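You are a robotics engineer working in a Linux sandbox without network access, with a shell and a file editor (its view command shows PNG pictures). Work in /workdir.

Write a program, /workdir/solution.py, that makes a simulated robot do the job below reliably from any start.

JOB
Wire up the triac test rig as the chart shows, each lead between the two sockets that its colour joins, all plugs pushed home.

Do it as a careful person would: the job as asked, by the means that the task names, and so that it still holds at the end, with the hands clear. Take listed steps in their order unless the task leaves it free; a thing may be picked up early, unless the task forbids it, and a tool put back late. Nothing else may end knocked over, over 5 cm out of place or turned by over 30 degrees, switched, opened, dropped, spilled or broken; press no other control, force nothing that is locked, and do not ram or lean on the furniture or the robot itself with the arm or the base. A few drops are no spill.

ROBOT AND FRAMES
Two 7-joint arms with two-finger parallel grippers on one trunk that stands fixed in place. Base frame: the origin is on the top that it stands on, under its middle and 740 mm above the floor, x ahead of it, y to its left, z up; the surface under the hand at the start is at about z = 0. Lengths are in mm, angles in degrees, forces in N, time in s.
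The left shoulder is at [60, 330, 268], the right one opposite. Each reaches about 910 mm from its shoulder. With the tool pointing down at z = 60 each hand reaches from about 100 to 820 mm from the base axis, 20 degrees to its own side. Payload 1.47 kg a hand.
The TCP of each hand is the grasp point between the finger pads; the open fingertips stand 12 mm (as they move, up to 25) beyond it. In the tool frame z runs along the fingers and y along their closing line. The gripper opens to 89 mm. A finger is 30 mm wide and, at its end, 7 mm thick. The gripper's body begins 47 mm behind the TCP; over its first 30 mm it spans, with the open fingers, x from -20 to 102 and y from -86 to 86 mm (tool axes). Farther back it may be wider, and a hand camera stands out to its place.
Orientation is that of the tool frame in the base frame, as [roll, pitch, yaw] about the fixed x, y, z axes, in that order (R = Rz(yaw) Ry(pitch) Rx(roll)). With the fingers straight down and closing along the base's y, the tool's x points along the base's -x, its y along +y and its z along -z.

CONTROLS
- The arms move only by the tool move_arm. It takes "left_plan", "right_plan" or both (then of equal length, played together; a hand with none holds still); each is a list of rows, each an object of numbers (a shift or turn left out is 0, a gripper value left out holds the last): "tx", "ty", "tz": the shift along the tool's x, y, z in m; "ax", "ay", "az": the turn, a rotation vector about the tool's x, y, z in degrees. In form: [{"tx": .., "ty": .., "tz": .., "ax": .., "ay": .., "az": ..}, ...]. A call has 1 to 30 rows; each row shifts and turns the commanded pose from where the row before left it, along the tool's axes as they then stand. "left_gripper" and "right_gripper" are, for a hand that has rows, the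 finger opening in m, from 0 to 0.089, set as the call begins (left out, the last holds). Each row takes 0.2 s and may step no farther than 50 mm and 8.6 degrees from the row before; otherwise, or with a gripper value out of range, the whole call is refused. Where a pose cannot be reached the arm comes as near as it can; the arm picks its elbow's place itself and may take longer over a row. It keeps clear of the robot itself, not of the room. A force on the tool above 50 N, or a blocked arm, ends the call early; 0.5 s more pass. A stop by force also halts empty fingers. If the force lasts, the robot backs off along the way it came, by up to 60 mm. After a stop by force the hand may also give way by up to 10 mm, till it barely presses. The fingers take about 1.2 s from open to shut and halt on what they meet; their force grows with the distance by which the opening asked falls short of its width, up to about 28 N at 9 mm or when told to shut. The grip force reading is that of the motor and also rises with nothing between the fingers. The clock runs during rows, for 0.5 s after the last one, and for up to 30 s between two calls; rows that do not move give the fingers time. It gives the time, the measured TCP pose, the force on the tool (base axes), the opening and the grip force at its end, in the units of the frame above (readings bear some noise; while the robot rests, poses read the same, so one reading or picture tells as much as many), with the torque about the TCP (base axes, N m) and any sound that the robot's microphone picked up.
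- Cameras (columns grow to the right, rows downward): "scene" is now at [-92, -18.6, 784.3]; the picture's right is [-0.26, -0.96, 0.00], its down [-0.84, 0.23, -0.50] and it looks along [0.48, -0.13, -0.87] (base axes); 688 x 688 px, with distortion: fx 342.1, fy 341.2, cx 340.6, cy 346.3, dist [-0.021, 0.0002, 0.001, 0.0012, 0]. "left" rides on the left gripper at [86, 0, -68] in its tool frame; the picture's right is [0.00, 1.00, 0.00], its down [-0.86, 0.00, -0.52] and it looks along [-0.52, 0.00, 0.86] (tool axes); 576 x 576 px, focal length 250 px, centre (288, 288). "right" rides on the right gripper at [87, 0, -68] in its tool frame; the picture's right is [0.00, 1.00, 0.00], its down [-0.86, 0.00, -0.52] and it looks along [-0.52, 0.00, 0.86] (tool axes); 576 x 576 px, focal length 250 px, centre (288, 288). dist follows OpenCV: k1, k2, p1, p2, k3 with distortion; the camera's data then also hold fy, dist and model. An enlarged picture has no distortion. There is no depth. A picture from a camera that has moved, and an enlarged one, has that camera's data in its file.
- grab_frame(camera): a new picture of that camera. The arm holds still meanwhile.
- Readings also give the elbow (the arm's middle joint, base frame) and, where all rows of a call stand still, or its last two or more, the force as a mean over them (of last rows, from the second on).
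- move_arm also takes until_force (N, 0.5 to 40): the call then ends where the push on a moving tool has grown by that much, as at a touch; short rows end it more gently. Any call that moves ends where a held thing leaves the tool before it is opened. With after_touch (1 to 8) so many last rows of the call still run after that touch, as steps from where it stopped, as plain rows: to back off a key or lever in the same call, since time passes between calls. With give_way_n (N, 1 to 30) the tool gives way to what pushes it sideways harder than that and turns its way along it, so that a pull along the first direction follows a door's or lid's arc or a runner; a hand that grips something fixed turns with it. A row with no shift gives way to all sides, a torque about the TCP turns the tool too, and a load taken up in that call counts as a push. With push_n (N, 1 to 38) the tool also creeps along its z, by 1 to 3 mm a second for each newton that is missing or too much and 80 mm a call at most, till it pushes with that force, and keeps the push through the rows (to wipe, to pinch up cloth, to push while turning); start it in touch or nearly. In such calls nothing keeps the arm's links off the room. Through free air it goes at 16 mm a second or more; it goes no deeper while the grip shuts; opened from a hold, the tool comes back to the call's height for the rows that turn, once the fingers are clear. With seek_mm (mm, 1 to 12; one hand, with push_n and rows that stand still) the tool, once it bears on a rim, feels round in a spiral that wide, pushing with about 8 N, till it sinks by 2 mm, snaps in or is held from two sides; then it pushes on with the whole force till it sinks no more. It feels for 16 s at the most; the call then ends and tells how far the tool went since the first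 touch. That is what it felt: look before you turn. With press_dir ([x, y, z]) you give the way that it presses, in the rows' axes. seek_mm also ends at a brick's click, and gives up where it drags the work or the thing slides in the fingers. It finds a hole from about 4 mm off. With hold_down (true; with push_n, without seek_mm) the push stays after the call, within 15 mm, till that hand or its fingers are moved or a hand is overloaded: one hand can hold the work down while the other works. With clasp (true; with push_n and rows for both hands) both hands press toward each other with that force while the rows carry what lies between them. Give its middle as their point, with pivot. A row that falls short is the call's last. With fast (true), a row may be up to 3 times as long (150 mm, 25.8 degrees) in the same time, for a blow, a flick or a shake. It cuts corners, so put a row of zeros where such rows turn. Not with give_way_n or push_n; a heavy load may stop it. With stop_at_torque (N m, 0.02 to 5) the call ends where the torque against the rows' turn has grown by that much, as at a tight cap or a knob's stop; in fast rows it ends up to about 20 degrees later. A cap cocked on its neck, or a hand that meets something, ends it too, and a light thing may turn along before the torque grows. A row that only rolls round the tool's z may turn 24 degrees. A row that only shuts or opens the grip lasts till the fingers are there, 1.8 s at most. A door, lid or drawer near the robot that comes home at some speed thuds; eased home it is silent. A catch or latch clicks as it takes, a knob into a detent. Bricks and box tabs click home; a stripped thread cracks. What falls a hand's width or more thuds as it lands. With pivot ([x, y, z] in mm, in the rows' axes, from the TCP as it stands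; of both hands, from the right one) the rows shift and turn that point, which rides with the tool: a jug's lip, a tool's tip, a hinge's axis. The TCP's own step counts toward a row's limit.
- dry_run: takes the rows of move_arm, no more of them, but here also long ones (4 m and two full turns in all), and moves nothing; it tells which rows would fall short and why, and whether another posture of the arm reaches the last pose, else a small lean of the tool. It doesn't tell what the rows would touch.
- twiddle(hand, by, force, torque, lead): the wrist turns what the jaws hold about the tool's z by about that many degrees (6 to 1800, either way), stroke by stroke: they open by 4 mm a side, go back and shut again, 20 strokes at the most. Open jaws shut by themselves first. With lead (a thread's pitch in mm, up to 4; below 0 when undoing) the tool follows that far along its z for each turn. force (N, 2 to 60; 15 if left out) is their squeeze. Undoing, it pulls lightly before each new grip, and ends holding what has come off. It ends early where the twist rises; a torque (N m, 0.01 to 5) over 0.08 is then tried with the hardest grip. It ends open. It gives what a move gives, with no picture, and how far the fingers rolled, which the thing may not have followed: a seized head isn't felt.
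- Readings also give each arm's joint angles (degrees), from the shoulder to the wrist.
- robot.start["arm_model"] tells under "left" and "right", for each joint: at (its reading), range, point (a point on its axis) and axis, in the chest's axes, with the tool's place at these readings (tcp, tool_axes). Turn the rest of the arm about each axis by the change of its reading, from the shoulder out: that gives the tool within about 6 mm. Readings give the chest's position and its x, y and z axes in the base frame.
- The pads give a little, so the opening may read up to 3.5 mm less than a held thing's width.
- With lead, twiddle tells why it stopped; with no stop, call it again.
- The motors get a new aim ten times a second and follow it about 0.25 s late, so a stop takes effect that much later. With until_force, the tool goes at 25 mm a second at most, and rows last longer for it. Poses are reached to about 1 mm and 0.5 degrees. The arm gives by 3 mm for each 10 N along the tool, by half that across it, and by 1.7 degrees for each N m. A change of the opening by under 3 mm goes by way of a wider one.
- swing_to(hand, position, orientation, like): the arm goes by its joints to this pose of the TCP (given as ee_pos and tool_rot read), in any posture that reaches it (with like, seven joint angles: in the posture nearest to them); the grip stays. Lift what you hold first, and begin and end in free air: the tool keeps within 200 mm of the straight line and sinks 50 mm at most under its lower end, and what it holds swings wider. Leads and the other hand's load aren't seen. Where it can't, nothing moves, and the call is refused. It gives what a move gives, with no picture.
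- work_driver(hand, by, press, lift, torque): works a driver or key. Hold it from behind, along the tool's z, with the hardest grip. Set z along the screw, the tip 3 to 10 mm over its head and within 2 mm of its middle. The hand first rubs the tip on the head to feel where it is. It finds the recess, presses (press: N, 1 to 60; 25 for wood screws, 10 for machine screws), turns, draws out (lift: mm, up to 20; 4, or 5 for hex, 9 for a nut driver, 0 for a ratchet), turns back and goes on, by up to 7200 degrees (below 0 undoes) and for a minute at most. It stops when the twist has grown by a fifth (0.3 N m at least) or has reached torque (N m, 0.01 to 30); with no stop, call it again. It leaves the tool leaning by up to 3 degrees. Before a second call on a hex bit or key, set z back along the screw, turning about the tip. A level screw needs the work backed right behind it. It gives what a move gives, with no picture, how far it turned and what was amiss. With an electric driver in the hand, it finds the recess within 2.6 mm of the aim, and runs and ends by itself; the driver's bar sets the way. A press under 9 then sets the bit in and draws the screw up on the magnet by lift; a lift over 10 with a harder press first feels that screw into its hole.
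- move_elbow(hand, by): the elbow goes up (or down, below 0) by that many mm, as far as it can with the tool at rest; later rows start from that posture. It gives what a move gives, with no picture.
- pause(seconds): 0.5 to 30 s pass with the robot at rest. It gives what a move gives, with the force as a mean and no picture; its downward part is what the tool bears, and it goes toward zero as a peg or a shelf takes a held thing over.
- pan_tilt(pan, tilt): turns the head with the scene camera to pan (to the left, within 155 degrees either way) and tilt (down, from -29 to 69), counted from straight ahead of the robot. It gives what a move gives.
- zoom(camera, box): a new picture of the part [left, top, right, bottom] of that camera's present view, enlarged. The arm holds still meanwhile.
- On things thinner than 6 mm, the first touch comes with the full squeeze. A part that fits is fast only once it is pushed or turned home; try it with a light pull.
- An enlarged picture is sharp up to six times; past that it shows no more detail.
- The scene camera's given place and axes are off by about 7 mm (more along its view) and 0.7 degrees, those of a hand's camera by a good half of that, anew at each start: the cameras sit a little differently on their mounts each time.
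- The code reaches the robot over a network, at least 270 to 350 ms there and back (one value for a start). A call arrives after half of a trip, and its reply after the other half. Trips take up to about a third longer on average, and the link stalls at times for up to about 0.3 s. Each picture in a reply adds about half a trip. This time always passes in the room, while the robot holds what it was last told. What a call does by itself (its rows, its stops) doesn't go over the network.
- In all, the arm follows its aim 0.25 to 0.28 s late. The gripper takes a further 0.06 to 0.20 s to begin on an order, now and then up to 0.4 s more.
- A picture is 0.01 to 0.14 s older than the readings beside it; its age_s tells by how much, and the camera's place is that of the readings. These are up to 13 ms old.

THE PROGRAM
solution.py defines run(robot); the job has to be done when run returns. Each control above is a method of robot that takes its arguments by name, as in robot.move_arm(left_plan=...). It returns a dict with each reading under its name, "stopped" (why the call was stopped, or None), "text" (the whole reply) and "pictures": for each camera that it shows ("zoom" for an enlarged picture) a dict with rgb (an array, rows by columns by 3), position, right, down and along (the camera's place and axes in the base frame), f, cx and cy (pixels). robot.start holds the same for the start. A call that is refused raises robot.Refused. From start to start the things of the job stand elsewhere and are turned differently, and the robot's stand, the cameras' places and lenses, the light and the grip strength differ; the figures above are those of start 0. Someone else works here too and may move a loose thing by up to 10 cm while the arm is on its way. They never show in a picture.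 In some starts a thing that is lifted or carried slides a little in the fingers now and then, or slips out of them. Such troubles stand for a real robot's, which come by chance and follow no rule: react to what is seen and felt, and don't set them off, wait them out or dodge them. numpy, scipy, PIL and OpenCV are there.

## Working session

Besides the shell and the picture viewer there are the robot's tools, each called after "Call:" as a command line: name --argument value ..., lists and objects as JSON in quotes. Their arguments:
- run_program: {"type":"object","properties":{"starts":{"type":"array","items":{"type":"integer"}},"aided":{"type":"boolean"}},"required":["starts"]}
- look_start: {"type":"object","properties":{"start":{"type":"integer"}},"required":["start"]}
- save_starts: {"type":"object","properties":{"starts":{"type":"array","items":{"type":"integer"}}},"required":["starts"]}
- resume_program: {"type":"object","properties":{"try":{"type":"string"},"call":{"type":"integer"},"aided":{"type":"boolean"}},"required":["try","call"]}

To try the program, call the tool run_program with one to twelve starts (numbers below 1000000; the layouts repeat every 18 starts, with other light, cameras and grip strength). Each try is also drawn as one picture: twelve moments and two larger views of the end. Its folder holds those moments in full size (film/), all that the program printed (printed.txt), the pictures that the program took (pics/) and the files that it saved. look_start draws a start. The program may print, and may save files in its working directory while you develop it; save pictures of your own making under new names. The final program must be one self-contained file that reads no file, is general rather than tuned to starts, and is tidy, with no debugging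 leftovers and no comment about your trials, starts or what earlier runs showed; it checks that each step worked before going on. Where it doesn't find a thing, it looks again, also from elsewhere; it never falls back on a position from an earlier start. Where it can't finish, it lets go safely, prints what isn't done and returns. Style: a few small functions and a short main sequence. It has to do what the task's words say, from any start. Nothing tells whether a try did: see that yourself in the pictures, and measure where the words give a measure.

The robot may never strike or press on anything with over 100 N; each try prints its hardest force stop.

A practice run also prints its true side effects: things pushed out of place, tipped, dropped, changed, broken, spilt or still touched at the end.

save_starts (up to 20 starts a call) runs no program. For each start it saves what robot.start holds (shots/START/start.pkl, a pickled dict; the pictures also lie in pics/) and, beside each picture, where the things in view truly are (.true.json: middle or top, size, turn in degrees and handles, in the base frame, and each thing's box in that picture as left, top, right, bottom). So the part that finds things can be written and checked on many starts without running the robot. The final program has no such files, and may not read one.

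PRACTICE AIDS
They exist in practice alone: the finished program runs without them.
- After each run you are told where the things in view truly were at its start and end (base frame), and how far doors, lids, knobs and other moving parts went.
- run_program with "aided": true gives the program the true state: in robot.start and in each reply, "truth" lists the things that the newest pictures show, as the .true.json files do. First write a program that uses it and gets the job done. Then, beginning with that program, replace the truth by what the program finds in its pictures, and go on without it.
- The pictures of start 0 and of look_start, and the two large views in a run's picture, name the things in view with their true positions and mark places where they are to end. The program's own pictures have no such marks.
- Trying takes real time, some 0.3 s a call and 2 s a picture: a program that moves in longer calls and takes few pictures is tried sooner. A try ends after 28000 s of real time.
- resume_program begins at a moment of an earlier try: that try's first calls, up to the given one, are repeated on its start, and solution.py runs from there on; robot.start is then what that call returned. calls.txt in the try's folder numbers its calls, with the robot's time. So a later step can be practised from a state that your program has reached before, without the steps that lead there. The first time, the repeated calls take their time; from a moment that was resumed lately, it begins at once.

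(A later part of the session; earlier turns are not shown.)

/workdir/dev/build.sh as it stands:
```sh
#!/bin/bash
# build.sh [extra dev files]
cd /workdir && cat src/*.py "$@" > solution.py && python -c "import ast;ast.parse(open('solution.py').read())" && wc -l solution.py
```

```bash
cd /workdir; cat src/g_pick.py src/h_catch.py
```

```text
# ---------------------------------------------------------------- picking a lead up

Pick = namedtuple("Pick", "plug hold opening")
LUMP, SHOVE = 18.0, 36.0
CLEAR, HIGH_UP = 385.0, 530.0  # tool heights at which a lead's free end clears the table, and all that stands on it
# Ways to take a lying plug, each with its cost.
SKEWS = {0: 0, 20: 20, -20: 20, 35: 40, -35: 40}
LEANS = {0: 0, 25: 4, -20: 6, 45: 10, 58: 14}
SHIFTS = {0: 0, -9: 8, 8: 8, -18: 24}
OPENINGS = {OPEN: 0, 19.0: 12}


def steep_hold(skew, lean, flip, shift, lift):
    """The tool's pose in a lying plug's frame, leaning toward the cable, with the pads lift above the plug's bed."""
    axes = turn(Z, skew) @ turn(Y, -lean) @ turn(Z, 180 + flip) @ DOWN
    tips = np.array([shift, 0, lift - 6 + 15 * abs(np.sin(np.radians(lean)))])
    return Pose(tips - 25.5 * axes[:, 2], axes)


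def lumps_but(cell, plug):
    """A function that tells how far points are from what covers the table, leaving out cables and this plug."""
    covered = cell.covered & (gaps(FLOOR, [Box(plug.at * [1, 1, 0], plug.axes, np.array([22, 10, 30]))]) > 0)
    lumps = cv2.morphologyEx(covered.astype(np.uint8), cv2.MORPH_OPEN, disc(5))
    distances = cv2.distanceTransform(1 - lumps, cv2.DIST_L2, 5) * CELL

    def gap(points):
        level = ndimage.map_coordinates(distances, ((FLOOR[0, 0] - points)[:, :2] / CELL).T, order=1)
        return np.hypot(level, np.maximum(points[:, 2] - LUMP, 0))

    return gap


def hand_room(tool, opening, gap):
    """The hand's least distance from something; gap tells the distance of points from that."""
    balls = hand_balls(opening)
    return (gap(tool.at + balls[:, :3] @ tool.axes.T) - balls[:, 3]).min()


def grasps(cell, plug):
    """For each way to turn the hand, the best hold on a plug, with its cost. Touching loose things costs much."""
    fixed, lumps = partial(gaps, boxes=cell.obstacles()), lumps_but(cell, plug.pose)
    for skew, lean, flip in product(SKEWS, LEANS, (0, 180)):
        choices = []
        for shift, opening in product(SHIFTS, OPENINGS):
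            hold = steep_hold(skew, lean, flip, shift, 4.5 if plug.crowding > 0.02 else 2.0)
            tool, wide = compose(plug.pose, hold), opening + 0.4 * abs(skew) * (1 + abs(shift) / 20)
            if hand_room(tool, wide, fixed) > 0:
                overlap = max(-hand_room(tool, wide, lumps), -hand_room(tool, 10, lumps), 0)
                cost = SHIFTS[shift] + OPENINGS[opening] + 100 * bool(overlap) + 20 * overlap + cell.whim()
                choices.append((cost + SKEWS[skew] + LEANS[lean] + 30 * plug.crowding, Pick(plug.pose, hold, wide)))
        yield from sorted(choices, key=first_item)[:1]


def hoisting(tool):
    """Straight up till the lead hangs free, then higher and toward the middle."""
    inward = (MEETING - tool.at) * [0.3, 0.3, 0]
    return [raised(tool, max(CLEAR, tool.at[2])), raised(shifted(tool, inward), HIGH_UP)]


def approach(arm, choices):
    """Bring the hand to just before the cheapest pick that it can reach and hoist, and give that pick; or None."""
    arm.other.rest()
    for _, pick in sorted(choices, key=first_item):
        grasp = compose(pick.plug, pick.hold)
        way = [shifted(backed(grasp, 90), 70 * Z), backed(grasp, 90), grasp, *hoisting(grasp)]
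        for q in arm.entries(way, pick.opening):
            arm.grip(pick.opening)
            arm.swing([q])
            arm.move(way[1])
            return pick
    return None


def take(arm, colour, pick):
    """Check from close by that the plug still lies there, and grip it."""
    outline = Outline([arm.snap(pick.plug.at, 50)], colour, pick.plug)
    fit = outline.fit(outline.fit(pick.plug, "xyh", 1.0).pose, "xyh")
    if outline.match(fit)[0] < 0.66:
        raise Setback("the plug is no longer where it was seen")
    grasp = compose(fit.pose, pick.hold)
    arm.move(backed(grasp, 22))
    if not arm.move(grasp, until_force=5):
        arm.move(backed(arm.pose, 1.5))
    if length(arm.pose.at - grasp.at) > 7:
        raise Setback("the fingers met something on their way to the plug")
    arm.grip(0)
    if not arm.holds() or arm.read("opening") > 19:
        raise Setback("the fingers closed on nothing, or on more than the plug")
    arm.hold, arm.ready = pick.hold, False


def shoves(cell, plug):
    """Ways to set the shut fingers on one side of a plug's top, each costed by the room on that side."""
    fixed, lumps = partial(gaps, boxes=cell.obstacles()), lumps_but(cell, plug)
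    for side, flip, (lean, shift) in product((Y, -Y), (0, 180), ((0, 4), (25, 16))):
        hold = shifted(steep_hold(0, lean, flip, shift, 12), 4 * side)
        tools = [compose(plug, shifted(hold, aside * side)) for aside in (0, 12, 24, SHOVE)]
        room = min(hand_room(tool, 0, lumps) for tool in tools[1:])
        if room > -3 and min(hand_room(tool, 0, fixed) for tool in tools) > 0:
            yield LEANS[lean] - 5 * min(room, 8) + cell.whim(), Pick(plug, hold, 0.0)


def shove(cell, plugs):
    """Drag one of the plugs, which cannot be taken as they lie, toward bare table under the fingertips."""
    for arm in cell.nearer_first(plugs[0].pose.at):
        if pick := approach(arm, [choice for plug in plugs for choice in shoves(cell, plug.pose)]):
            top = compose(pick.plug, pick.hold)
            arm.move(backed(top, 22))
            arm.move(shifted(top, -6 * Z), step=4, until_force=3)
            start, aside = shifted(arm.pose, -1.5 * Z), np.sign(pick.hold.at[1]) * SHOVE * pick.plug.axes[:, 1]
            arm.move(start, shifted(start, aside), step=5, until_force=10)
            return arm.move(shifted(arm.pose, 15 * Z), backed(arm.pose, 90), step=10)


def drawback(arm, plug, plugs, slack_side):
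    """What speaks against beginning with this plug: its cable lies under another, or the slack would fall amiss.

    A lead keeps its bend, so the plug that is taken first decides which way the bend faces on the rig."""
    bend = sum((other.pose.at - plug.pose.at) @ plug.pose.axes[:, 1] for other in plugs)
    return 70 * (max(other.exposure for other in plugs) - plug.exposure) + 18 * (bend * arm.mirror[1] * slack_side > 0)


def pick_up(cell, colour):
    """Find the lead and take it by one of its plugs; if neither can be taken, shove one clear for the next try."""
    rest(cell)
    track_rig(cell)
    seen = []
    for found in filter(None, search(cell, colour)):
        seen += found
        plugs = [plug for plug in found if plug.clear]
        holds = [(cost, plug, pick) for plug in plugs for cost, pick in grasps(cell, plug)]
        for worst, arm in product((100, 180), cell.nearer_first(found[0].pose.at)):
            choices = [(cost + drawback(arm, plug, plugs, cell.slack_side(colour)), pick) for cost, plug, pick in holds]
            if pick := approach(arm, [choice for choice in choices if choice[0] < worst]):
                return take(arm, colour, pick)
    if seen:
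        shove(cell, seen)
    raise Setback("no plug is to be seen that a hand can take")


def let_go(cell, arms, opening):
    cell.play({arm: [{}] for arm in arms}, **{f"{arm.side}_gripper": opening / 1000 for arm in arms})
    for arm in arms:
        arm.hold, arm.ready = None, False


def hoist(cell, arm):
    """Lift the lead clear of everything; if it is caught somewhere, put it back."""
    start = arm.pose
    if not arm.move(*hoisting(start), until_force=20):
        if arm.holds() and start.at[2] < PANEL:
            arm.move(raised(start, min(arm.height, CLEAR)), shifted(start, 8 * Z), step=20)
            let_go(cell, [arm], OPEN)
        raise Setback("the lead is caught or has slipped")


# ---------------------------------------------------------------- passing the lead from hand to hand

# A plug that lies on the table cannot be held so that it can be plugged in; one that hangs from the other hand can.
UPRIGHT_AXES = turn(Y, -53) @ turn(Z, 180) @ DOWN
UPRIGHT = Pose(np.array([6.0, 0, 4]) - UPRIGHT_AXES @ [15, 0, 25.5], UPRIGHT_AXES)
WIDE = 36.0
HANG_LEAN = 10.0
MEETING = np.array([400.0, -15, 220])  # where the lead's free plug is to hang


def dip_of(arm, lean):
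    """How steeply the held plug points down when the tool leans back from it by an angle."""
    return np.degrees(np.arcsin(arm.hold.axes[0, 2])) + lean


def on_own_side(arm, spot, out, up, lean):
    """The held plug's pose, out from a spot toward the arm's side and up, pointing that way; the tool leans out."""
    return plug_pose(spot + turn(Z, arm.outward) @ [out, 0, up], arm.outward, dip_of(arm, lean))


def hanger(arm):
    """The held plug's pose in which the other plug hangs at the meeting place."""
    at, axes = on_own_side(arm, MEETING, 58, 294, HANG_LEAN)
    return Pose(at + 52 * axes[2, 0] * Z, axes)


def free_end(arm):
    """Where the other plug of the lead hangs."""
    at, axes = arm.plug
    return at - 58 * unit(axes[:, 0] * [1, 1, 0]) - (294 + 52 * axes[2, 0]) * Z


def hang(cell, arm):
    """Bring the lead to hang at the meeting place; after a setback, turned some other way."""
    if (np.abs(free_end(arm) - MEETING) < [60, 60, 12]).all() and not cell.setbacks:
        return
    arm.other.rest()
    if arm.height < CLEAR:
        hoist(cell, arm)
    angles = sorted((0, 30, -30, 60, -60), key=lambda angle: abs(angle) / 10 + cell.whim())
    arm.reach(arm.carrying(*[orbited(hanger(arm), MEETING, Z, angle) for angle in angles]))


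def facing(spot, heading, back):
    """The tool's pose, some way back from holding a plug that hangs at a spot."""
    return backed(compose(plug_pose(spot, heading, 90), UPRIGHT), back)


def look_from(cell, arm, spot, headings, back, half):
    for heading in headings:
        goal = facing(spot, arm.outward + heading, back)
        if cell.make_room({arm: [goal]}, WIDE):
            arm.move(goal)
            return arm.snap(spot, half)
    raise Setback("the hand cannot get round the hanging plug")


def fit_hanging(views, colour, plug, rolls=(0,)):
    """The pose of the hanging plug that fits the views near a first guess."""
    outline = Outline(views, colour, plug, 5)
    fits = [outline.fit(Pose(plug.at, plug.axes @ turn(X, roll)), "xyzrdh") for roll in rolls]
    fit = min(fits, key=lambda fit: fit.cost)
    shares = outline.match(fit)
    if shares[-1] < 0.55 or sorted(shares)[1] < 0.68:
        raise Setback("the plug is not seen to hang still")
    return fit.pose


def see_hanging(cell, arm, colour, spot):
    """The pose of the plug that hangs near a spot, and the three views that tell it."""
    arm.reach([facing(spot, arm.outward, 160)])
    views = [arm.snap(spot, 115), look_from(cell, arm, spot, (32, 22, 14), 150, 115)]
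    hints = plug_spots(views[0], colour, plug_pose(spot, arm.outward, 90), 100, 72, 0.45)[:6]
    plugs = [rough_plug(views, colour, hint, range(-90, 90, 3), "xyzdh") for hint in hints]
    merits = [(min(Outline(views, colour, plug).match(Fit(plug, 0, 0))) - length(plug.at - spot) / 400, plug)
              for plug in plugs if (np.abs(plug.at - spot) < [110, 110, 75]).all()]
    merit, plug = max(merits, key=first_item, default=(0, None))
    if merit < 0.25:
        raise Setback("no plug is seen hanging")
    views.append(look_from(cell, arm, plug.at, (-32, -22, -14), 90, 50))
    return fit_hanging(views, colour, plug, (0, 30, -30)), views


def awkwardness(arm, plug):
    """How ill a side of the hanging plug suits the hand: by the way it faces, and by the cable's nearness."""
    cable = Box(plug.at - plug.axes[:, 0] * [10, 10, 0] + 150 * Z, np.eye(3), np.array([2, 2, 90]))
    room = hand_room(compose(plug, UPRIGHT), WIDE, partial(gaps, boxes=[cable]))
    toward = plug.axes[:, 2] @ turn(Z, arm.outward) @ X
    return 3 * max(14 - room, 0) + 20 * (1 - toward) if room > -2 and toward > 0.3 else np.inf


def closing_in(arm, plug):
    grasp = compose(plug, UPRIGHT)
    return [facing(plug.at, arm.outward, 100), backed(grasp, 80), grasp]


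def recentred(pose, plug, angle, part=1.0):
    """Where a pose gets to when the lead is turned about its hanging plug and that is brought to the meeting place."""
    return pose if angle is None else shifted(orbited(pose, plug.at, Z, angle * part), (MEETING - plug.at) * part)


def plan_catch(cell, arm, plug, angles):
    """By which of the angles the other hand has to turn the lead (None: leave it), and the side to take then."""
    holder, choices = arm.other, []
    for angle, roll in product(angles, range(0, 360, 90)):
        side = recentred(Pose(plug.at, plug.axes @ turn(X, roll)), plug, angle)
        choices.append((awkwardness(arm, side) + (0 if angle is None else 20 + abs(angle) / 10), angle, side))
    for cost, angle, side in sorted(choices, key=first_item):
        turning = [recentred(holder.pose, plug, angle, part) for part in (0.5, 1, 1)]
        if cost < np.inf and cell.make_room({holder: turning, arm: closing_in(arm, side)}, WIDE):
            return angle, side
    raise Setback("the plug hangs turned out of the hand's reach")


def close_on(cell, arm, colour, plug):
    """With the fingers round the plug: see how it hangs between them now, and grip it."""
    view = arm.snap(plug.at, 30)
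    view.on_hand = False
    outline = Outline([view], colour, plug, 6)
    fit = outline.fit(plug, "xyz")
    along, across, nearer = (fit.pose.at - plug.at) @ plug.axes
    pushed = -nearer - 2.2 if nearer < -9 else 0.0
    if outline.match(fit)[0] < 0.6 or max(abs(along), abs(across)) > 8 or pushed > 16:
        raise Setback("the plug is not between the fingers")
    arm.move(shifted(arm.pose, plug.axes @ [along + 0.45 * pushed, across, 0]))
    arm.grip(0)
    arm.hold = shifted(UPRIGHT, np.array([0.45, 0, 1]) * pushed)
    arm.ready = arm.holds_square() and pushed < 9
    if not arm.ready:
        if arm.other.ready:
            let_go(cell, [arm], WIDE)
        raise Setback("the plug does not sit square in the fingers")


def catch(cell, arm, colour):
    """Take the plug that hangs from the other hand, square on two of its sides."""
    holder = arm.other
    hang(cell, holder)
    arm.grip(WIDE)
    plug, views = see_hanging(cell, arm, colour, free_end(holder))
    angle, side = plan_catch(cell, arm, plug, [None, *range(-90, 91, 30)])
    if angle is not None:
        arm.move(facing(MEETING, arm.outward, 160))
        holder.move(*[recentred(holder.pose, plug, angle, part) for part in (0.5, 1)])
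        plug, views = see_hanging(cell, arm, colour, MEETING)
        _, side = plan_catch(cell, arm, plug, [None])
    arm.move(*closing_in(arm, side)[:2])
    plug = fit_hanging(views + [arm.snap(side.at, 45)], colour, side)
    grasp = compose(plug, UPRIGHT)
    arm.move(backed(grasp, 25), grasp, step=20)
    close_on(cell, arm, colour, plug)


def hand_over(cell, arm):
    """With both plugs held: let this arm's plug down while the other goes up, and leave it hanging."""
    other = arm.other
    for out, angle, lean in product((0, 25), (0, 35, -35), (30, 16, 45)):
        level = max(np.cos(np.radians(dip_of(arm, lean))), 0)
        stops = (130, 150), (10 + 70 * level, 25 + 45 * level + out)
        down = [on_own_side(arm, MEETING, aside + out, up, lean) for aside, up in stops]
        ways = {arm: arm.carrying(*[orbited(plug, plug.at, Z, angle) for plug in down]),
                other: other.carrying(on_own_side(other, MEETING, 70, 130, 15), hanger(other))}
        if cell.make_room(ways):
            cell.move(ways, step=25)
            let_go(cell, [arm], WIDE)
            return arm.move(backed(arm.pose, 90), step=20)
    let_go(cell, [min(cell.arms, key=lambda hand: hand.height)], WIDE)
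    raise Setback("the hands find no way to change places")


def lay_down(cell, arm):
    """Lay the lead that the arm holds on the barest strip of table to the left of the rig."""
    hang(cell, arm)
    lanes = [np.array([330, cell.rig.at[1] + aside, 0]) for aside in (190, 220, 250, 280)]
    lanes.sort(key=lambda lane: cell.covered[(np.abs(FLOOR - lane) < [150, 35, 9]).all(-1)].sum())
    for lane, lean in product(lanes, (6, 25)):
        way = arm.carrying(*[on_own_side(arm, lane + x * X, 0, z, lean) for x, z in ((70, 500), (70, 300), (-80, 45))])
        if cell.make_room({arm: way}):
            return arm.move(*way, until_force=8)
    raise Setback("the hand finds no way down to the table")
```

```bash
cd /workdir; cat src/h_plug.py src/i_main.py; cat dev/log.py dev/inj.py dev/res.py dev/sum.sh
```

```text
# ---------------------------------------------------------------- plugging in

SLANTS = (10, 0, 20, -10, 30, -20)
NARROW = 24.0
ABOVE = 245.0  # a tool height that is clear of the loops of the leads that are plugged in
PIN = 15.7     # how far above home a plug stands while its pin touches the panel
LANDINGS = 7 * Y, -13 * Y, 13 * Z, 13 * Y, -13 * Z  # where, in the plug's axes, the pin first touches down


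def in_socket(number, heading):
    """The pose, on the rig, of a plug that is home."""
    return plug_pose(SOCKETS[number] + SHOULDER_X * Z, heading, 90)


def hand_heading(arm, slant):
    """The heading from a plug toward the hand that holds it: to the arm's own side, turned to the front by slant."""
    return (90 + slant) * -arm.mirror[1]


def rise(cell, arms):
    """Take hands straight up, slowly. One that a cable holds back dips, steps aside and tries again."""
    starts = {arm: arm.pose for arm in arms}
    if cell.move({arm: [raised(arm.pose, ABOVE)] for arm in arms}, step=2.5, until_force=3):
        return
    for arm in arms:
        for force, aside in zip((3, 3, 3, 4, 6, 10, 20), cycle((0, 90, -90))):
            if arm.move(raised(arm.pose, ABOVE), step=2.5, until_force=force):
                break
            arm.move(raised(arm.pose, max(starts[arm].at[2], arm.height - 15)), step=8)
            arm.move(shifted(arm.pose, turn(Z, arm.outward + aside) @ [25, 0, 0]), step=3, until_force=force)


def seats(cell, arm, number, toward):
    """The poses of a plug in a socket that leave the arm's hand room, the best first."""
    slants = sorted(SLANTS, key=lambda slant: 3 * SLANTS.index(slant) + cell.whim())
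    plugs = [compose(cell.rig, in_socket(number, hand_heading(arm, slant * toward))) for slant in slants]
    fixed = partial(gaps, boxes=cell.obstacles())
    return [plug for plug in plugs if hand_room(*arm.carrying(plug), NARROW, fixed) > 0.5]


def lowering(cell, seat, bow):
    """A plug's way to just over its socket. Its tail leans to the back at first, so that the slack falls there."""
    back, left, _ = cell.rig.axes.T
    return [shifted(orbited(seat, seat.at, left, bow * part), up * Z + bow / 5 * part * back)
            for part, up in ((1, 160), (1, 115), (0.3, 60), (0, 26))]


def ways_down(cell, arm, colour, bow):
    """Seats that the arm can get to, each with the tool's way: high over the rig and well to its side, down, and up."""
    numbers, toward = cell.wiring[colour], cell.slack_side(colour)
    apart = SOCKETS[numbers].mean(0) + [0, -105 * arm.mirror[1], 215]
    for seat in seats(cell, arm, numbers[arm is cell.right], toward):
        for slant in (-22, -8, 8):
            spread = compose(cell.rig, plug_pose(apart, hand_heading(arm, slant * toward), 90))
            way = arm.carrying(spread, *lowering(cell, seat, bow), seat)
            if arm.can_go(way + [raised(way[-1], ABOVE)]):
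                yield seat, way
                break


def plan_lowering(cell, colour):
    """Each plug's seat, and each tool's way to it."""
    for bow in (50, 30, 0) if cell.slack_side(colour) > 0 else (0,):
        for pair in product(*[islice(ways_down(cell, arm, colour, bow), 2) for arm in cell.arms]):
            ways = {arm: way for arm, (_, way) in zip(cell.arms, pair)}
            if cell.make_room(ways, NARROW):
                return [seat for seat, _ in pair], ways
    cell.arms[cell.setbacks % 2].ready = False
    raise Setback("the hands find no way to the sockets")


def over(arm, seat, height, aside=np.zeros(3)):
    """The tool's pose that has the held plug at a height above its seat, and to one side."""
    return compose(shifted(seat, height * Z + seat.axes @ aside), arm.hold)


def standing(arm, seat):
    return arm.plug.at[2] - seat.at[2]


def touch_down(arm, seat, aside):
    """Learn how far the pin stands out by touching the panel with it; from far aside, sweep cables off the socket."""
    arm.move(over(arm, seat, PIN + 9, aside))
    arm.move(over(arm, seat, PIN - 14, aside), step=4, until_force=3)
    arm.hold = shifted(arm.hold, (PIN - standing(arm, seat)) * X)
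    if length(aside) > 10:
        arm.move(*[over(arm, seat, PIN + 1.2, part * aside) for part in (1, -0.85)], step=3, until_force=4)
    arm.move(shifted(arm.pose, 3 * Z), over(arm, seat, PIN + 3))


def pull_up(arm):
    arm.move(shifted(arm.pose, 26 * Z), step=4, give_way_n=2, until_force=30)
    arm.relax()


def push_home(cell, arm, seat):
    """Push a plug into its socket, and tell whether it has snapped in and sits down on the panel."""
    for aside in LANDINGS:
        if not arm.holds_square():
            break
        touch_down(arm, seat, aside)
        latched = cell.latched
        arm.move(over(arm, seat, -2), step=4, until_force=3)
        if standing(arm, seat) > PIN - 1.7:
            arm.press(2, 9, seek_mm=8)
        arm.press(8, 22, give_way_n=2)
        if cell.latched > latched and -2 < standing(arm, seat) < 0.9:
            return True
        pull_up(arm)
    return False


def draw_out(cell, arms):
    for arm in arms:
        pull_up(arm)
    rise(cell, arms)


def plug_in(cell, colour):
    """Push both plugs home; the hands let go only when both are."""
    pair, ways = plan_lowering(cell, colour)
    cell.move({arm: way[:1] for arm, way in ways.items()}, step=25)
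    if track_rig(cell):
        raise Setback("the rig has moved")
    try:
        if not cell.move({arm: way[1:-1] for arm, way in ways.items()}, step=10, until_force=6):
            raise Setback("the hands meet something on their way down")
        for arm, seat in zip(cell.arms, pair):
            arm.ready = push_home(cell, arm, seat)
            if not arm.ready:
                raise Setback("a plug does not go home")
    except Setback:
        draw_out(cell, [arm for arm in cell.arms if arm.holds()])
        raise
    for number, seat in zip(cell.wiring[colour], pair):
        cell.plugged[number] = compose(inverse(cell.rig), seat)
    let_go(cell, cell.arms, NARROW)
    rise(cell, cell.arms)


def withdraw(cell, arm):
    """Open a hand and take it away from the table, the rig or the hanging lead."""
    with suppress(Setback):
        let_go(cell, [arm], max(NARROW if arm.height < 150 else WIDE, arm.read("opening") + 10 * arm.holds()))
        if arm.height < 150:
            rise(cell, [arm])
        elif length(arm.pose.at - MEETING) < 130:
            arm.move(backed(arm.pose, 90), step=20)


# ---------------------------------------------------------------- checking and mending

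HIGH_HOLD = shifted(UPRIGHT, -4 * X)


def grip_standing(cell, arm, number):
    """Come down on a socket that is taken to have a plug in it, close the fingers and tell whether it has."""
    plug = compose(cell.rig, cell.plugged[number])
    arm.other.rest()
    arm.grip(NARROW)
    for angle in sorted((0, 15, -15, 90, -90), key=lambda angle: abs(angle) / 8 + cell.whim()):
        grasp = orbited(compose(plug, HIGH_HOLD), plug.at, Z, angle)
        postures = list(arm.entries([raised(grasp, ABOVE + 20), grasp], NARROW))
        if postures:
            break
    arm.swing(postures)
    arm.move(grasp, step=4, until_force=5)
    if length(arm.pose.at - grasp.at) > 8:
        raise Setback("the fingers met something on their way to the plug")
    arm.grip(0)
    return arm.read("opening") > 9


def press_again(cell, arm, number):
    """Press on the plug in a socket; false if the fingers find that there is none."""
    there = True
    with suppress(Setback):
        there = grip_standing(cell, arm, number)
        if there:
            arm.press(8, 22, give_way_n=2)
    withdraw(cell, arm)
    return there


def unplug(cell, colour):
    """Take a lead that has come out at one end by its other end, to begin anew."""
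    arm, number = next(pair for pair in zip(cell.arms, cell.wiring[colour]) if pair[1] in cell.plugged)
    there = grip_standing(cell, arm, number)
    del cell.plugged[number]
    if not there:
        raise Setback("the fingers closed on nothing")
    arm.hold, arm.ready = HIGH_HOLD, False
    draw_out(cell, [arm])


def views_of_rig(cell):
    """Slanting views of the rig from its front left and its front right."""
    rest(cell)
    track_rig(cell)
    views, spot = [], cell.rig.at + 15 * Z
    for arm, yaws in zip(cell.arms, ((-30, -15, 0), (30, 15, 0))):
        with suppress(Setback):
            arm.reach(looking(spot, 310, yaws, (-35, -25, -15)))
            views.append(arm.snap(spot, 120))
            arm.rest()
    return views


def presence(views, colour, spot):
    """How well the best of the views shows a plug of that colour standing on a spot."""
    patches = [sheet(spot + 10 * Z, Z, unit(np.cross(spot - view.at, Z)), (8, 3), 1.0) for view in views]
    return max(view.like(colour, patch).mean() for view, patch in zip(views, patches))


def check_plugs(cell):
    """A plug that is not seen, when one was heard to come out, is out; on one of these signs alone it is felt for."""
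    views = views_of_rig(cell)
    plugs = [(presence(views, colour, cell.on_rig(SOCKETS[number])), arm, number) for colour in COLOURS
             for arm, number in zip(cell.arms, cell.wiring[colour]) if number in cell.plugged]
    for seen, arm, number in sorted(plugs, key=first_item):
        signs = seen < 0.15, cell.latched < len(cell.plugged)
        if all(signs) or (any(signs) and not press_again(cell, arm, number)):
            del cell.plugged[number]
    if cell.latched < len(cell.plugged):
        print("A plug was heard to come out, but none is found loose.")
    cell.latched = len(cell.plugged)


# ---------------------------------------------------------------- the job

TROUBLES = Setback, ValueError, ArithmeticError, cv2.error
TRIES, TURNS = 7, 4  # setbacks before a lead is laid aside; times that a lead is taken in hand


def survey(cell):
    """Learn where the wall, the rig, the chart and the leads are, and adjust the hands' cameras."""
    first = cell.robot.start["pictures"]["right"]
    cell.wall = find_wall(View(first)) + 10
    let_go(cell, cell.arms, OPEN)
    for _ in range(3):
        rest(cell)
        find_rig_and_chart(cell)
        adjust_camera(cell, cell.left)
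        for spot in stations(cell)[3:6]:
            glance(cell, spot)
        adjust_camera(cell, cell.right)
        cell.wall = find_wall(View(first, cell.right.camera_fix)) + 4
        glance(cell, stations(cell)[0])
        if not track_rig(cell):
            return


def advance(cell, colour):
    """Take the step that is next for a lead, going by how its ends are held."""
    holding = sorted((arm for arm in cell.arms if arm.hold), key=lambda arm: -arm.height)
    unready = [arm for arm in holding if not (arm.ready and arm.holds_square())]
    if not all(arm.holds() for arm in holding):
        raise Setback("a plug has slipped out of the fingers")
    if len(holding) == 1:
        catch(cell, holding[0].other, colour)
    elif unready:
        hand_over(cell, unready[0])
    elif holding:
        plug_in(cell, colour)
    elif len(cell.empty(colour)) == 2:
        pick_up(cell, colour)
    else:
        unplug(cell, colour)


def put_aside(cell):
    """Leave both hands empty, with the lead on the table."""
    for arm in sorted(cell.arms, key=lambda arm: arm.height):
        if arm.hold and not arm.other.hold:
            with suppress(Setback):
                lay_down(cell, arm)
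        withdraw(cell, arm)


def wire_lead(cell, colour):
    """Work on a lead till it is plugged in; after too many setbacks, put it aside."""
    for cell.setbacks in range(TRIES):
        try:
            while cell.empty(colour):
                advance(cell, colour)
            return
        except TROUBLES as why:
            print(f"The {colour} lead: {why}.")
            for arm in cell.arms:
                if not (arm.hold and arm.holds()):
                    withdraw(cell, arm)
    put_aside(cell)


def lead_order(cell):
    """By the right-hand socket, the back row first: so the fewest cables are in the hands' way."""
    return sorted(cell.wiring, key=lambda colour: cell.wiring[colour][1])


def wire_all(cell):
    """Wire lead after lead; one that has failed twice waits for the others. Check at the end, and on any doubt."""
    turns = Counter()
    while todo := [colour for colour in lead_order(cell) if cell.empty(colour) and turns[colour] < TURNS]:
        colour = min(todo, key=lambda colour: turns[colour] // 2)
        turns[colour] += 1
        wire_lead(cell, colour)
        if len(cell.plugged) == len(SOCKETS) or len(cell.plugged) > cell.latched:
            with suppress(*TROUBLES):
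                check_plugs(cell)


def run(robot):
    cell = Cell(robot)
    try:
        survey(cell)
        wire_all(cell)
        rest(cell)
    except TROUBLES as why:
        print(f"Giving up: {why}.")
    undone = [colour for colour in COLOURS if not cell.wiring or cell.empty(colour)]
    print(f"Not done: the {', '.join(undone)} lead." if undone else "All leads are plugged in.")


# ======== dev logging
import pickle, time, traceback, sys, io
np.set_printoptions(precision=1, suppress=True, linewidth=170)
_LOG = []; _N = [0]; _CELL = [None]
def log(*a):
    c = _CELL[0]
    line = '[%d %.0f] ' % (_N[0], c.reply['time_s'] if c else 0) + ' '.join(str(x) for x in a)
    with open('log.txt', 'a') as f: f.write(line + '\n')
_init = Cell.__init__
def _i(self, robot): _init(self, robot); _CELL[0] = self
Cell.__init__ = _i
_call = Cell.call
CAP = 2600
class Cap(BaseException): pass
_CTX = ['']
def _c(self, name, **kw):
    if self.reply['time_s'] > CAP: raise Cap('time cap')
    try: r = _call(self, name, **kw)
    except Setback as e:
        log('REFUSED', name, str(e)[:200]); raise
    finally: _N[0] += 1
    extra = [l for l in r['text'].split('\n') if 'heard' in l or 'first touch' in l or 'short' in l]
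    if r['stopped'] or extra:
        who = sys._getframe(1)
        while who.f_code.co_name in ('play', 'move', 'press', '_pl', 'take_posture', 'swing_to', '<genexpr>', 'swing', 'reach'): who = who.f_back
        log('    @' + who.f_code.co_name, name[:5], {k: v for k, v in kw.items() if 'plan' not in k and k not in ('press_dir','like','orientation','position')}, str(r['stopped'])[11:50], [e[:230].replace('the left tool went since the first ','').replace('the right tool went since the first ','') for e in extra],
            *[(a.side[0], a.pose.at.round(), a.read('wrist_force')) for a in self.arms if r['stopped'] and a.side + '_plan' in kw])
    return r
Cell.call = _c
def _state(name):
    c = _CELL[0]
    d = {k: getattr(c, k) for k in ('wall', 'wiring', 'latched')}
    d['plugged'] = {n: tuple(p) for n, p in c.plugged.items()}
    d['rig'], d['chart'], d['covered'] = tuple(c.rig), tuple(c.chart), np.packbits(c.covered)
    d['arms'] = {a.side: (a.camera_fix, a.white) for a in (c.left, c.right)}
    d['reply'] = {k: v for k, v in c.reply.items() if k not in ('pictures', 'arm_model')}
    pickle.dump(d, open('state_%04d_%s.pkl' % (_N[0], name), 'wb'))
_snap = Arm.snap
def _s(self, spot, half):
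    v = _snap(self, spot, half); v.tag = '%04d' % _N[0]
    cv2.imwrite('v%s.png' % v.tag, v.picture['rgb'][..., ::-1])
    pickle.dump(({k: x for k, x in v.picture.items() if k != 'rgb'}, self.camera_fix, self.white, spot, _CELL[0].reply.get('truth')), open('v%s.pkl' % v.tag, 'wb'))
    return v
Arm.snap = _s
def _truth(colour, at):
    best = None
    for t in _CELL[0].reply.get('truth') or []:
        if t['name'] == colour + ' plug' and length(np.array(t['centre']) - at) < 15: best = t
    return best
def _wrap(name, before=None, after=None):
    f = globals()[name]
    def g(*a, **k):
        if before: before(*a, **k)
        t = time.process_time(); r = f(*a, **k)
        if after: after(r, time.process_time() - t, *a, **k)
        return r
    globals()[name] = g
def _ps(p): return None if p is None else '%s h%.0f' % (p.at.round(), np.degrees(np.arctan2(*(p.axes[:, 0] if abs(p.axes[2, 0]) < .7 else p.axes[:, 2])[1::-1])) % 360)
def _err(colour, p):
    t = _truth(colour, p.at)
    return 'no truth' if t is None else 'err %s tilt %.0f/%s yaw %.0f/%.0f' % ((p.at + 4 * p.axes[:, 0] - t['centre']) @ p.axes, np.degrees(np.arccos(min(1, -p.axes[2, 0]))), t['tilt'], heading_of(p.axes[:, 1]) % 90, t['yaw'] % 90)
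def _settled(r, dt, cell, colour, views, p):
    if r is None: return log('  settle none', colour, _ps(p), [v.tag for v in views])
    log('  plug' if r.clear else '  heap', colour, _ps(r.pose), 'crowd %.2f exp %.2f' % (r.crowding, r.exposure), [v.tag for v in views], _err(colour, r.pose))
AIDED = lambda: 'truth' in _CELL[0].reply
def _inhand(arm, colour, tag):
    if AIDED(): arm.snap(arm.plug.at, 45)
    log('  INHAND', tag, arm.side, _err(colour, arm.plug), 'open', arm.read('opening'), arm.read('gripper_force'), 'F', arm.read('wrist_force'))
_hv = Cell.head_view; _TAG = ['x']
def _h(c, spot, half):
    v = _hv(c, spot, half); cv2.imwrite('h%04d_%s.png' % (_N[0], _TAG[0]), v.picture['rgb'][..., ::-1]); _TAG[0] = 'x'; return v
Cell.head_view = _h
def _head(c, tag): _TAG[0] = tag; c.head_view(c.rig.at + 30 * Z, 220)
_COL = [None]
_wrap('lying', after=_settled)
_wrap('survey', after=lambda r, dt, c: (log('survey rig', c.rig.at, 'wall', c.wall, 'chart', c.chart.at, c.left.camera_fix, c.right.camera_fix, {k: [(round(float(h[0]), 2), *h[1].at[:2].round().tolist()) for h in v] for k, v in c.hints.items()}), _state('survey')))
_wrap('wire_lead', before=lambda c, colour: (log('LEAD', colour, sorted(c.plugged)), _COL.__setitem__(0, colour)))
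_wrap('glance', before=lambda c, spot: log('  glance', spot))
_wrap('track_rig', after=lambda r, dt, c: r and log('RIGMOVED', c.drift.at, '%.1f' % heading_of(c.drift.axes[:, 0])))
_wrap('approach', after=lambda r, dt, arm, picks: picks and log('  PICK %.1fs' % dt, arm.side, len(picks), r and (_ps(r.plug), 'toolz', r.hold.axes[:, 2].round(2).tolist(), 'shift %.0f open %.0f' % ((r.hold.at + 25.5 * r.hold.axes[:, 2])[0], r.opening), 'q', arm.joints.round())))
_wrap('shove', before=lambda c, p: log(' MEND shove', len(p)))
_tk = take
def take(arm, colour, pick):
    try: _tk(arm, colour, pick)
    finally: p, s = _SH[-1]; log('  gripped', arm.read('opening'), arm.read('gripper_force'), 'F', arm.read('wrist_force'), 'match', np.round(s, 2).tolist(), 'moved', p.at - pick.plug.at, _err(colour, p))
_om = Outline.match; _SH = [None]
def _omm(o, fit): _SH[0] = r = _om(o, fit); _SH.append((fit.pose, r)); return r
Outline.match = _omm
_fh = fit_hanging
def fit_hanging(views, colour, plug, rolls=(0,)):
    try: return _fh(views, colour, plug, rolls)
    finally: p, s = _SH[-1]; log('  hanging', _ps(p), np.round(s, 2).tolist(), [v.tag for v in views], _err(colour, p))
_wrap('catch', before=lambda c, arm, colour: log(' CATCH', arm.side), after=lambda r, dt, c, arm, colour: log('  caught pushed %.1f' % (arm.hold.at - UPRIGHT.at)[2], arm.read('opening')))
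_wrap('plan_catch', after=lambda r, dt, c, arm, plug, angles: log('  plan %.1fs' % dt, r[0], _ps(r[1]), 'awk %.0f' % awkwardness(arm, r[1])))
_wrap('hand_over', before=lambda c, arm: log(' HANDOVER', arm.side))
_wrap('plug_in', before=lambda c, colour: (log(' PLUGIN'), _TAG.__setitem__(0, 'spread')))
_BOW = [0]
_wrap('lowering', before=lambda c, s, b: _BOW.__setitem__(0, b))
_wrap('plan_lowering', after=lambda r, dt, c, colour: log('  seats %.1fs' % dt, 'bow', _BOW[0], [_ps(p) for p in r[0]]))
_mr = Cell.make_room
def _m(c, ways, opening=OPEN):
    q0 = [(a.joints, a.pose.at) for a in c.arms]; r = _mr(c, ways, opening)
    for a, (q, at) in zip(c.arms, q0):
        if length(a.joints - q) > 3: log('   swivel', a.side, (a.joints - q).round(), a.pose.at - at)
    return r
Cell.make_room = _m
_press = Arm.press; _SEAT = [None]
def _pr(self, rows, force, **o):
    b = self.plug.at - _SEAT[0].at if self.hold and _SEAT[0] else None; at = self.pose.at
    _press(self, rows, force, **o); log('    press', force, 'from', b, 'by', self.pose.at - at, 'F', self.read('wrist_force'))
Arm.press = _pr
_wrap('push_home', before=lambda c, arm, seat: (_SEAT.__setitem__(0, seat), arm is c.left and _head(c, 'over'), _inhand(arm, _COL[0], 'over')), after=lambda r, dt, c, arm, seat: log('  PUSH', r, arm.plug.at - seat.at, 'F', arm.read('wrist_force'), 'open', arm.read('opening')))
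_wrap('draw_out', before=lambda c, arms: (log('  DRAWOUT'), _head(c, 'fail'), [a.snap(a.plug.at + 10 * -Z, 60) for a in arms]))
_wrap('unplug', before=lambda c, colour: log(' MEND', colour))
_wrap('press_again', before=lambda c, arm, n: log(' MEND press', n), after=lambda r, dt, *a: log('  there', r))
_wrap('pull_up', before=lambda arm: (log('  PULLUP', arm.side), arm.hold and arm.snap(arm.plug.at + 10 * -Z, 50), _head(arm.cell, 'pull')))
_td = touch_down
def touch_down(arm, seat, aside):
    h = arm.hold.at; _td(arm, seat, aside); log('    touch', aside, 'pin out by %.1f' % (h - arm.hold.at)[0])
_wrap('wire_lead', after=lambda r, dt, c, colour: (log(' DONE', colour, c.latched, len(c.plugged)), _state('lead')))
_pre = presence; _PR = []
def presence(views, colour, spot):
    r = _pre(views, colour, spot); t = _truth(colour, spot + 10 * Z); _PR.append('%s %.2f|%s' % (colour[:3], r, t and round(t['centre'][2] - 58, 1))); return r
_wrap('put_aside', before=lambda c: log(' PUTASIDE'))
_wrap('check_plugs', before=lambda c: (_TAG.__setitem__(0, 'check'), _PR.clear()), after=lambda r, dt, c: log('CHECK', len(c.plugged), *_PR))
_print = print
def print(*a):
    e = sys.exc_info()[1]
    log('PRINT', *a, '' if e is None or isinstance(e, Setback) else 'Error ' + traceback.format_exc()[-700:]); (_print(*a) if a[0].startswith(('Not', 'All', 'Giv')) else None)
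_run = run
def run(robot):
    try: _run(robot)
    except BaseException:
        log('CAP' if sys.exc_info()[0] is Cap else traceback.format_exc()[-1500:]); _print(traceback.format_exc()[-40:])

# ======== dev: injected troubles, to exercise the recovery paths
CAP = 3000
_INJ = {}
def _plan(c):
    if 'plan' not in _INJ:
        r = np.random.default_rng(int(abs(c.robot.start['left_ee_pos'][0] * 10)) + SEED)
        cols = r.permutation(['yellow', 'blue', 'green', 'black', 'purple'])
        _INJ['plan'] = {(cols[0], 'hang'), (cols[1], r.choice(['spread', 'hand_over', 'over'])), (cols[2], r.choice(['pop', 'hoist', 'moved']))}
        log('INJECT plan', [(str(a), str(b)) for a, b in _INJ['plan']]); _INJ['r'] = r
    return _INJ['plan']
def _due(c, what):
    k = (_COL[0], what)
    if k in _plan(c): _plan(c).remove(k); log('INJECT', what, _COL[0]); return True
def _drop(arm):
    arm.grip(24); arm.play([{}] * 3); arm.grip(0); _head(arm.cell, 'drop')
_wrap('see_hanging', before=lambda c, arm, col, spot: _due(c, 'hang') and _drop(arm.other))
_wrap('hand_over', before=lambda c, arm: _due(c, 'hand_over') and _drop(c.arms[_INJ['r'].integers(2)]))
_wrap('hoist', after=lambda r, dt, c, arm: _due(c, 'hoist') and _drop(arm))
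_wrap('track_rig', before=lambda c: c.left.ready and c.right.ready and _due(c, 'spread') and _drop(c.arms[_INJ['r'].integers(2)]))
_wrap('push_home', before=lambda c, arm, seat: _plan(c) and _INJ['r'].random() < .6 and _due(c, 'over') and _drop(arm))
_tk2 = take
def take(arm, colour, pick):
    if _due(arm.cell, 'moved'): pick = pick._replace(plug=shifted(pick.plug, 40 * pick.plug.axes[:, 0]))
    _tk2(arm, colour, pick)
def _pop(r, dt, c, colour):
    if c.empty(colour) or not _due(c, 'pop'): return
    k = _INJ['r'].integers(2); arm = c.arms[k]
    with suppress(Setback):
        if grip_standing(c, arm, c.wiring[colour][k]): pull_up(arm); arm.move(shifted(arm.pose, 25 * Z))
    withdraw(c, arm); _head(c, 'pop')
_wrap('wire_lead', after=_pop)
SEED = 0

# ======== dev: resume harness
import glob as _glob
def restore(robot, run, upto):
    """Cell from the last state saved before call upto."""
    fs = [f for f in sorted(_glob.glob(f'/workdir/runs/{run}/state_*.pkl')) if int(f.split('state_')[1][:4]) <= upto]
    d = pickle.load(open(fs[-1], 'rb'))
    robot.start['pictures'] = robot.grab_frame(camera='scene')['pictures']
    c = Cell(robot)
    c.wall, c.wiring, c.latched = d['wall'], d['wiring'], d['latched']
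    c.rig, c.chart = Pose(*d['rig']), Box(*d['chart'])
    c.plugged = {n: Pose(*p) for n, p in d['plugged'].items()}
    c.covered = np.unpackbits(d['covered'])[:c.covered.size].reshape(c.covered.shape).astype(bool)
    for a in c.arms: a.camera_fix, a.white = d['arms'][a.side]
    global CAP; CAP = c.reply['time_s'] + EXTRA
    return c
EXTRA = 600
def track_rig(cell): _head(cell, 'trk'); return False
#!/bin/bash
# sum.sh run [starts]: setbacks and odd sounds
r=$1; shift; for d in $(ls -d /workdir/runs/${r}_start* | sort -V); do k=${d##*start}; if [ $# -gt 0 ] && [[ ! " $* " =~ " $k " ]]; then continue; fi; echo "== $k"; grep -E "LEAD|PRINT|pop|thud|PUSH False|Error|CAP|'until_force': (6|20)|REFUSED|MEND|MISSING|RIGMOVED|DRAWOUT|PUTASIDE|@rise" $d/log.txt | sed -E "s/ +/ /g; s/move_ //; s/PRINT The [a-z]+ lead: //; s/LEAD ([a-z]+) .*/\U\1/; s/REFUSED swing_to.*/refused/; s/^\[([0-9]+) [0-9]+\]/\1/; s/@rise.*/@rise/; /CHECK/{s/ [0-9]+:-?[0-9.]+\([^)]*\)//g; s/\([^)]*\)//g; s/CHECK [0-9.]+s//}; s/(@[a-z_]+) .*heard: ([a-z]+).*/\1 \2/" | cut -c1-80 | awk '{n=$1; $1=""; if ($0==p) c++; else {if (c) printf " x%d", c+1; c=0; printf "%s%s%s", (NR>1?"; ":""), n, $0}; p=$0} END {if (c) printf " x%d", c+1; print ""}'; done
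```

```bash
cd /workdir; dev/build.sh dev/log.py; cp -r src dev/src_031
```

```text
1715 solution.py
```

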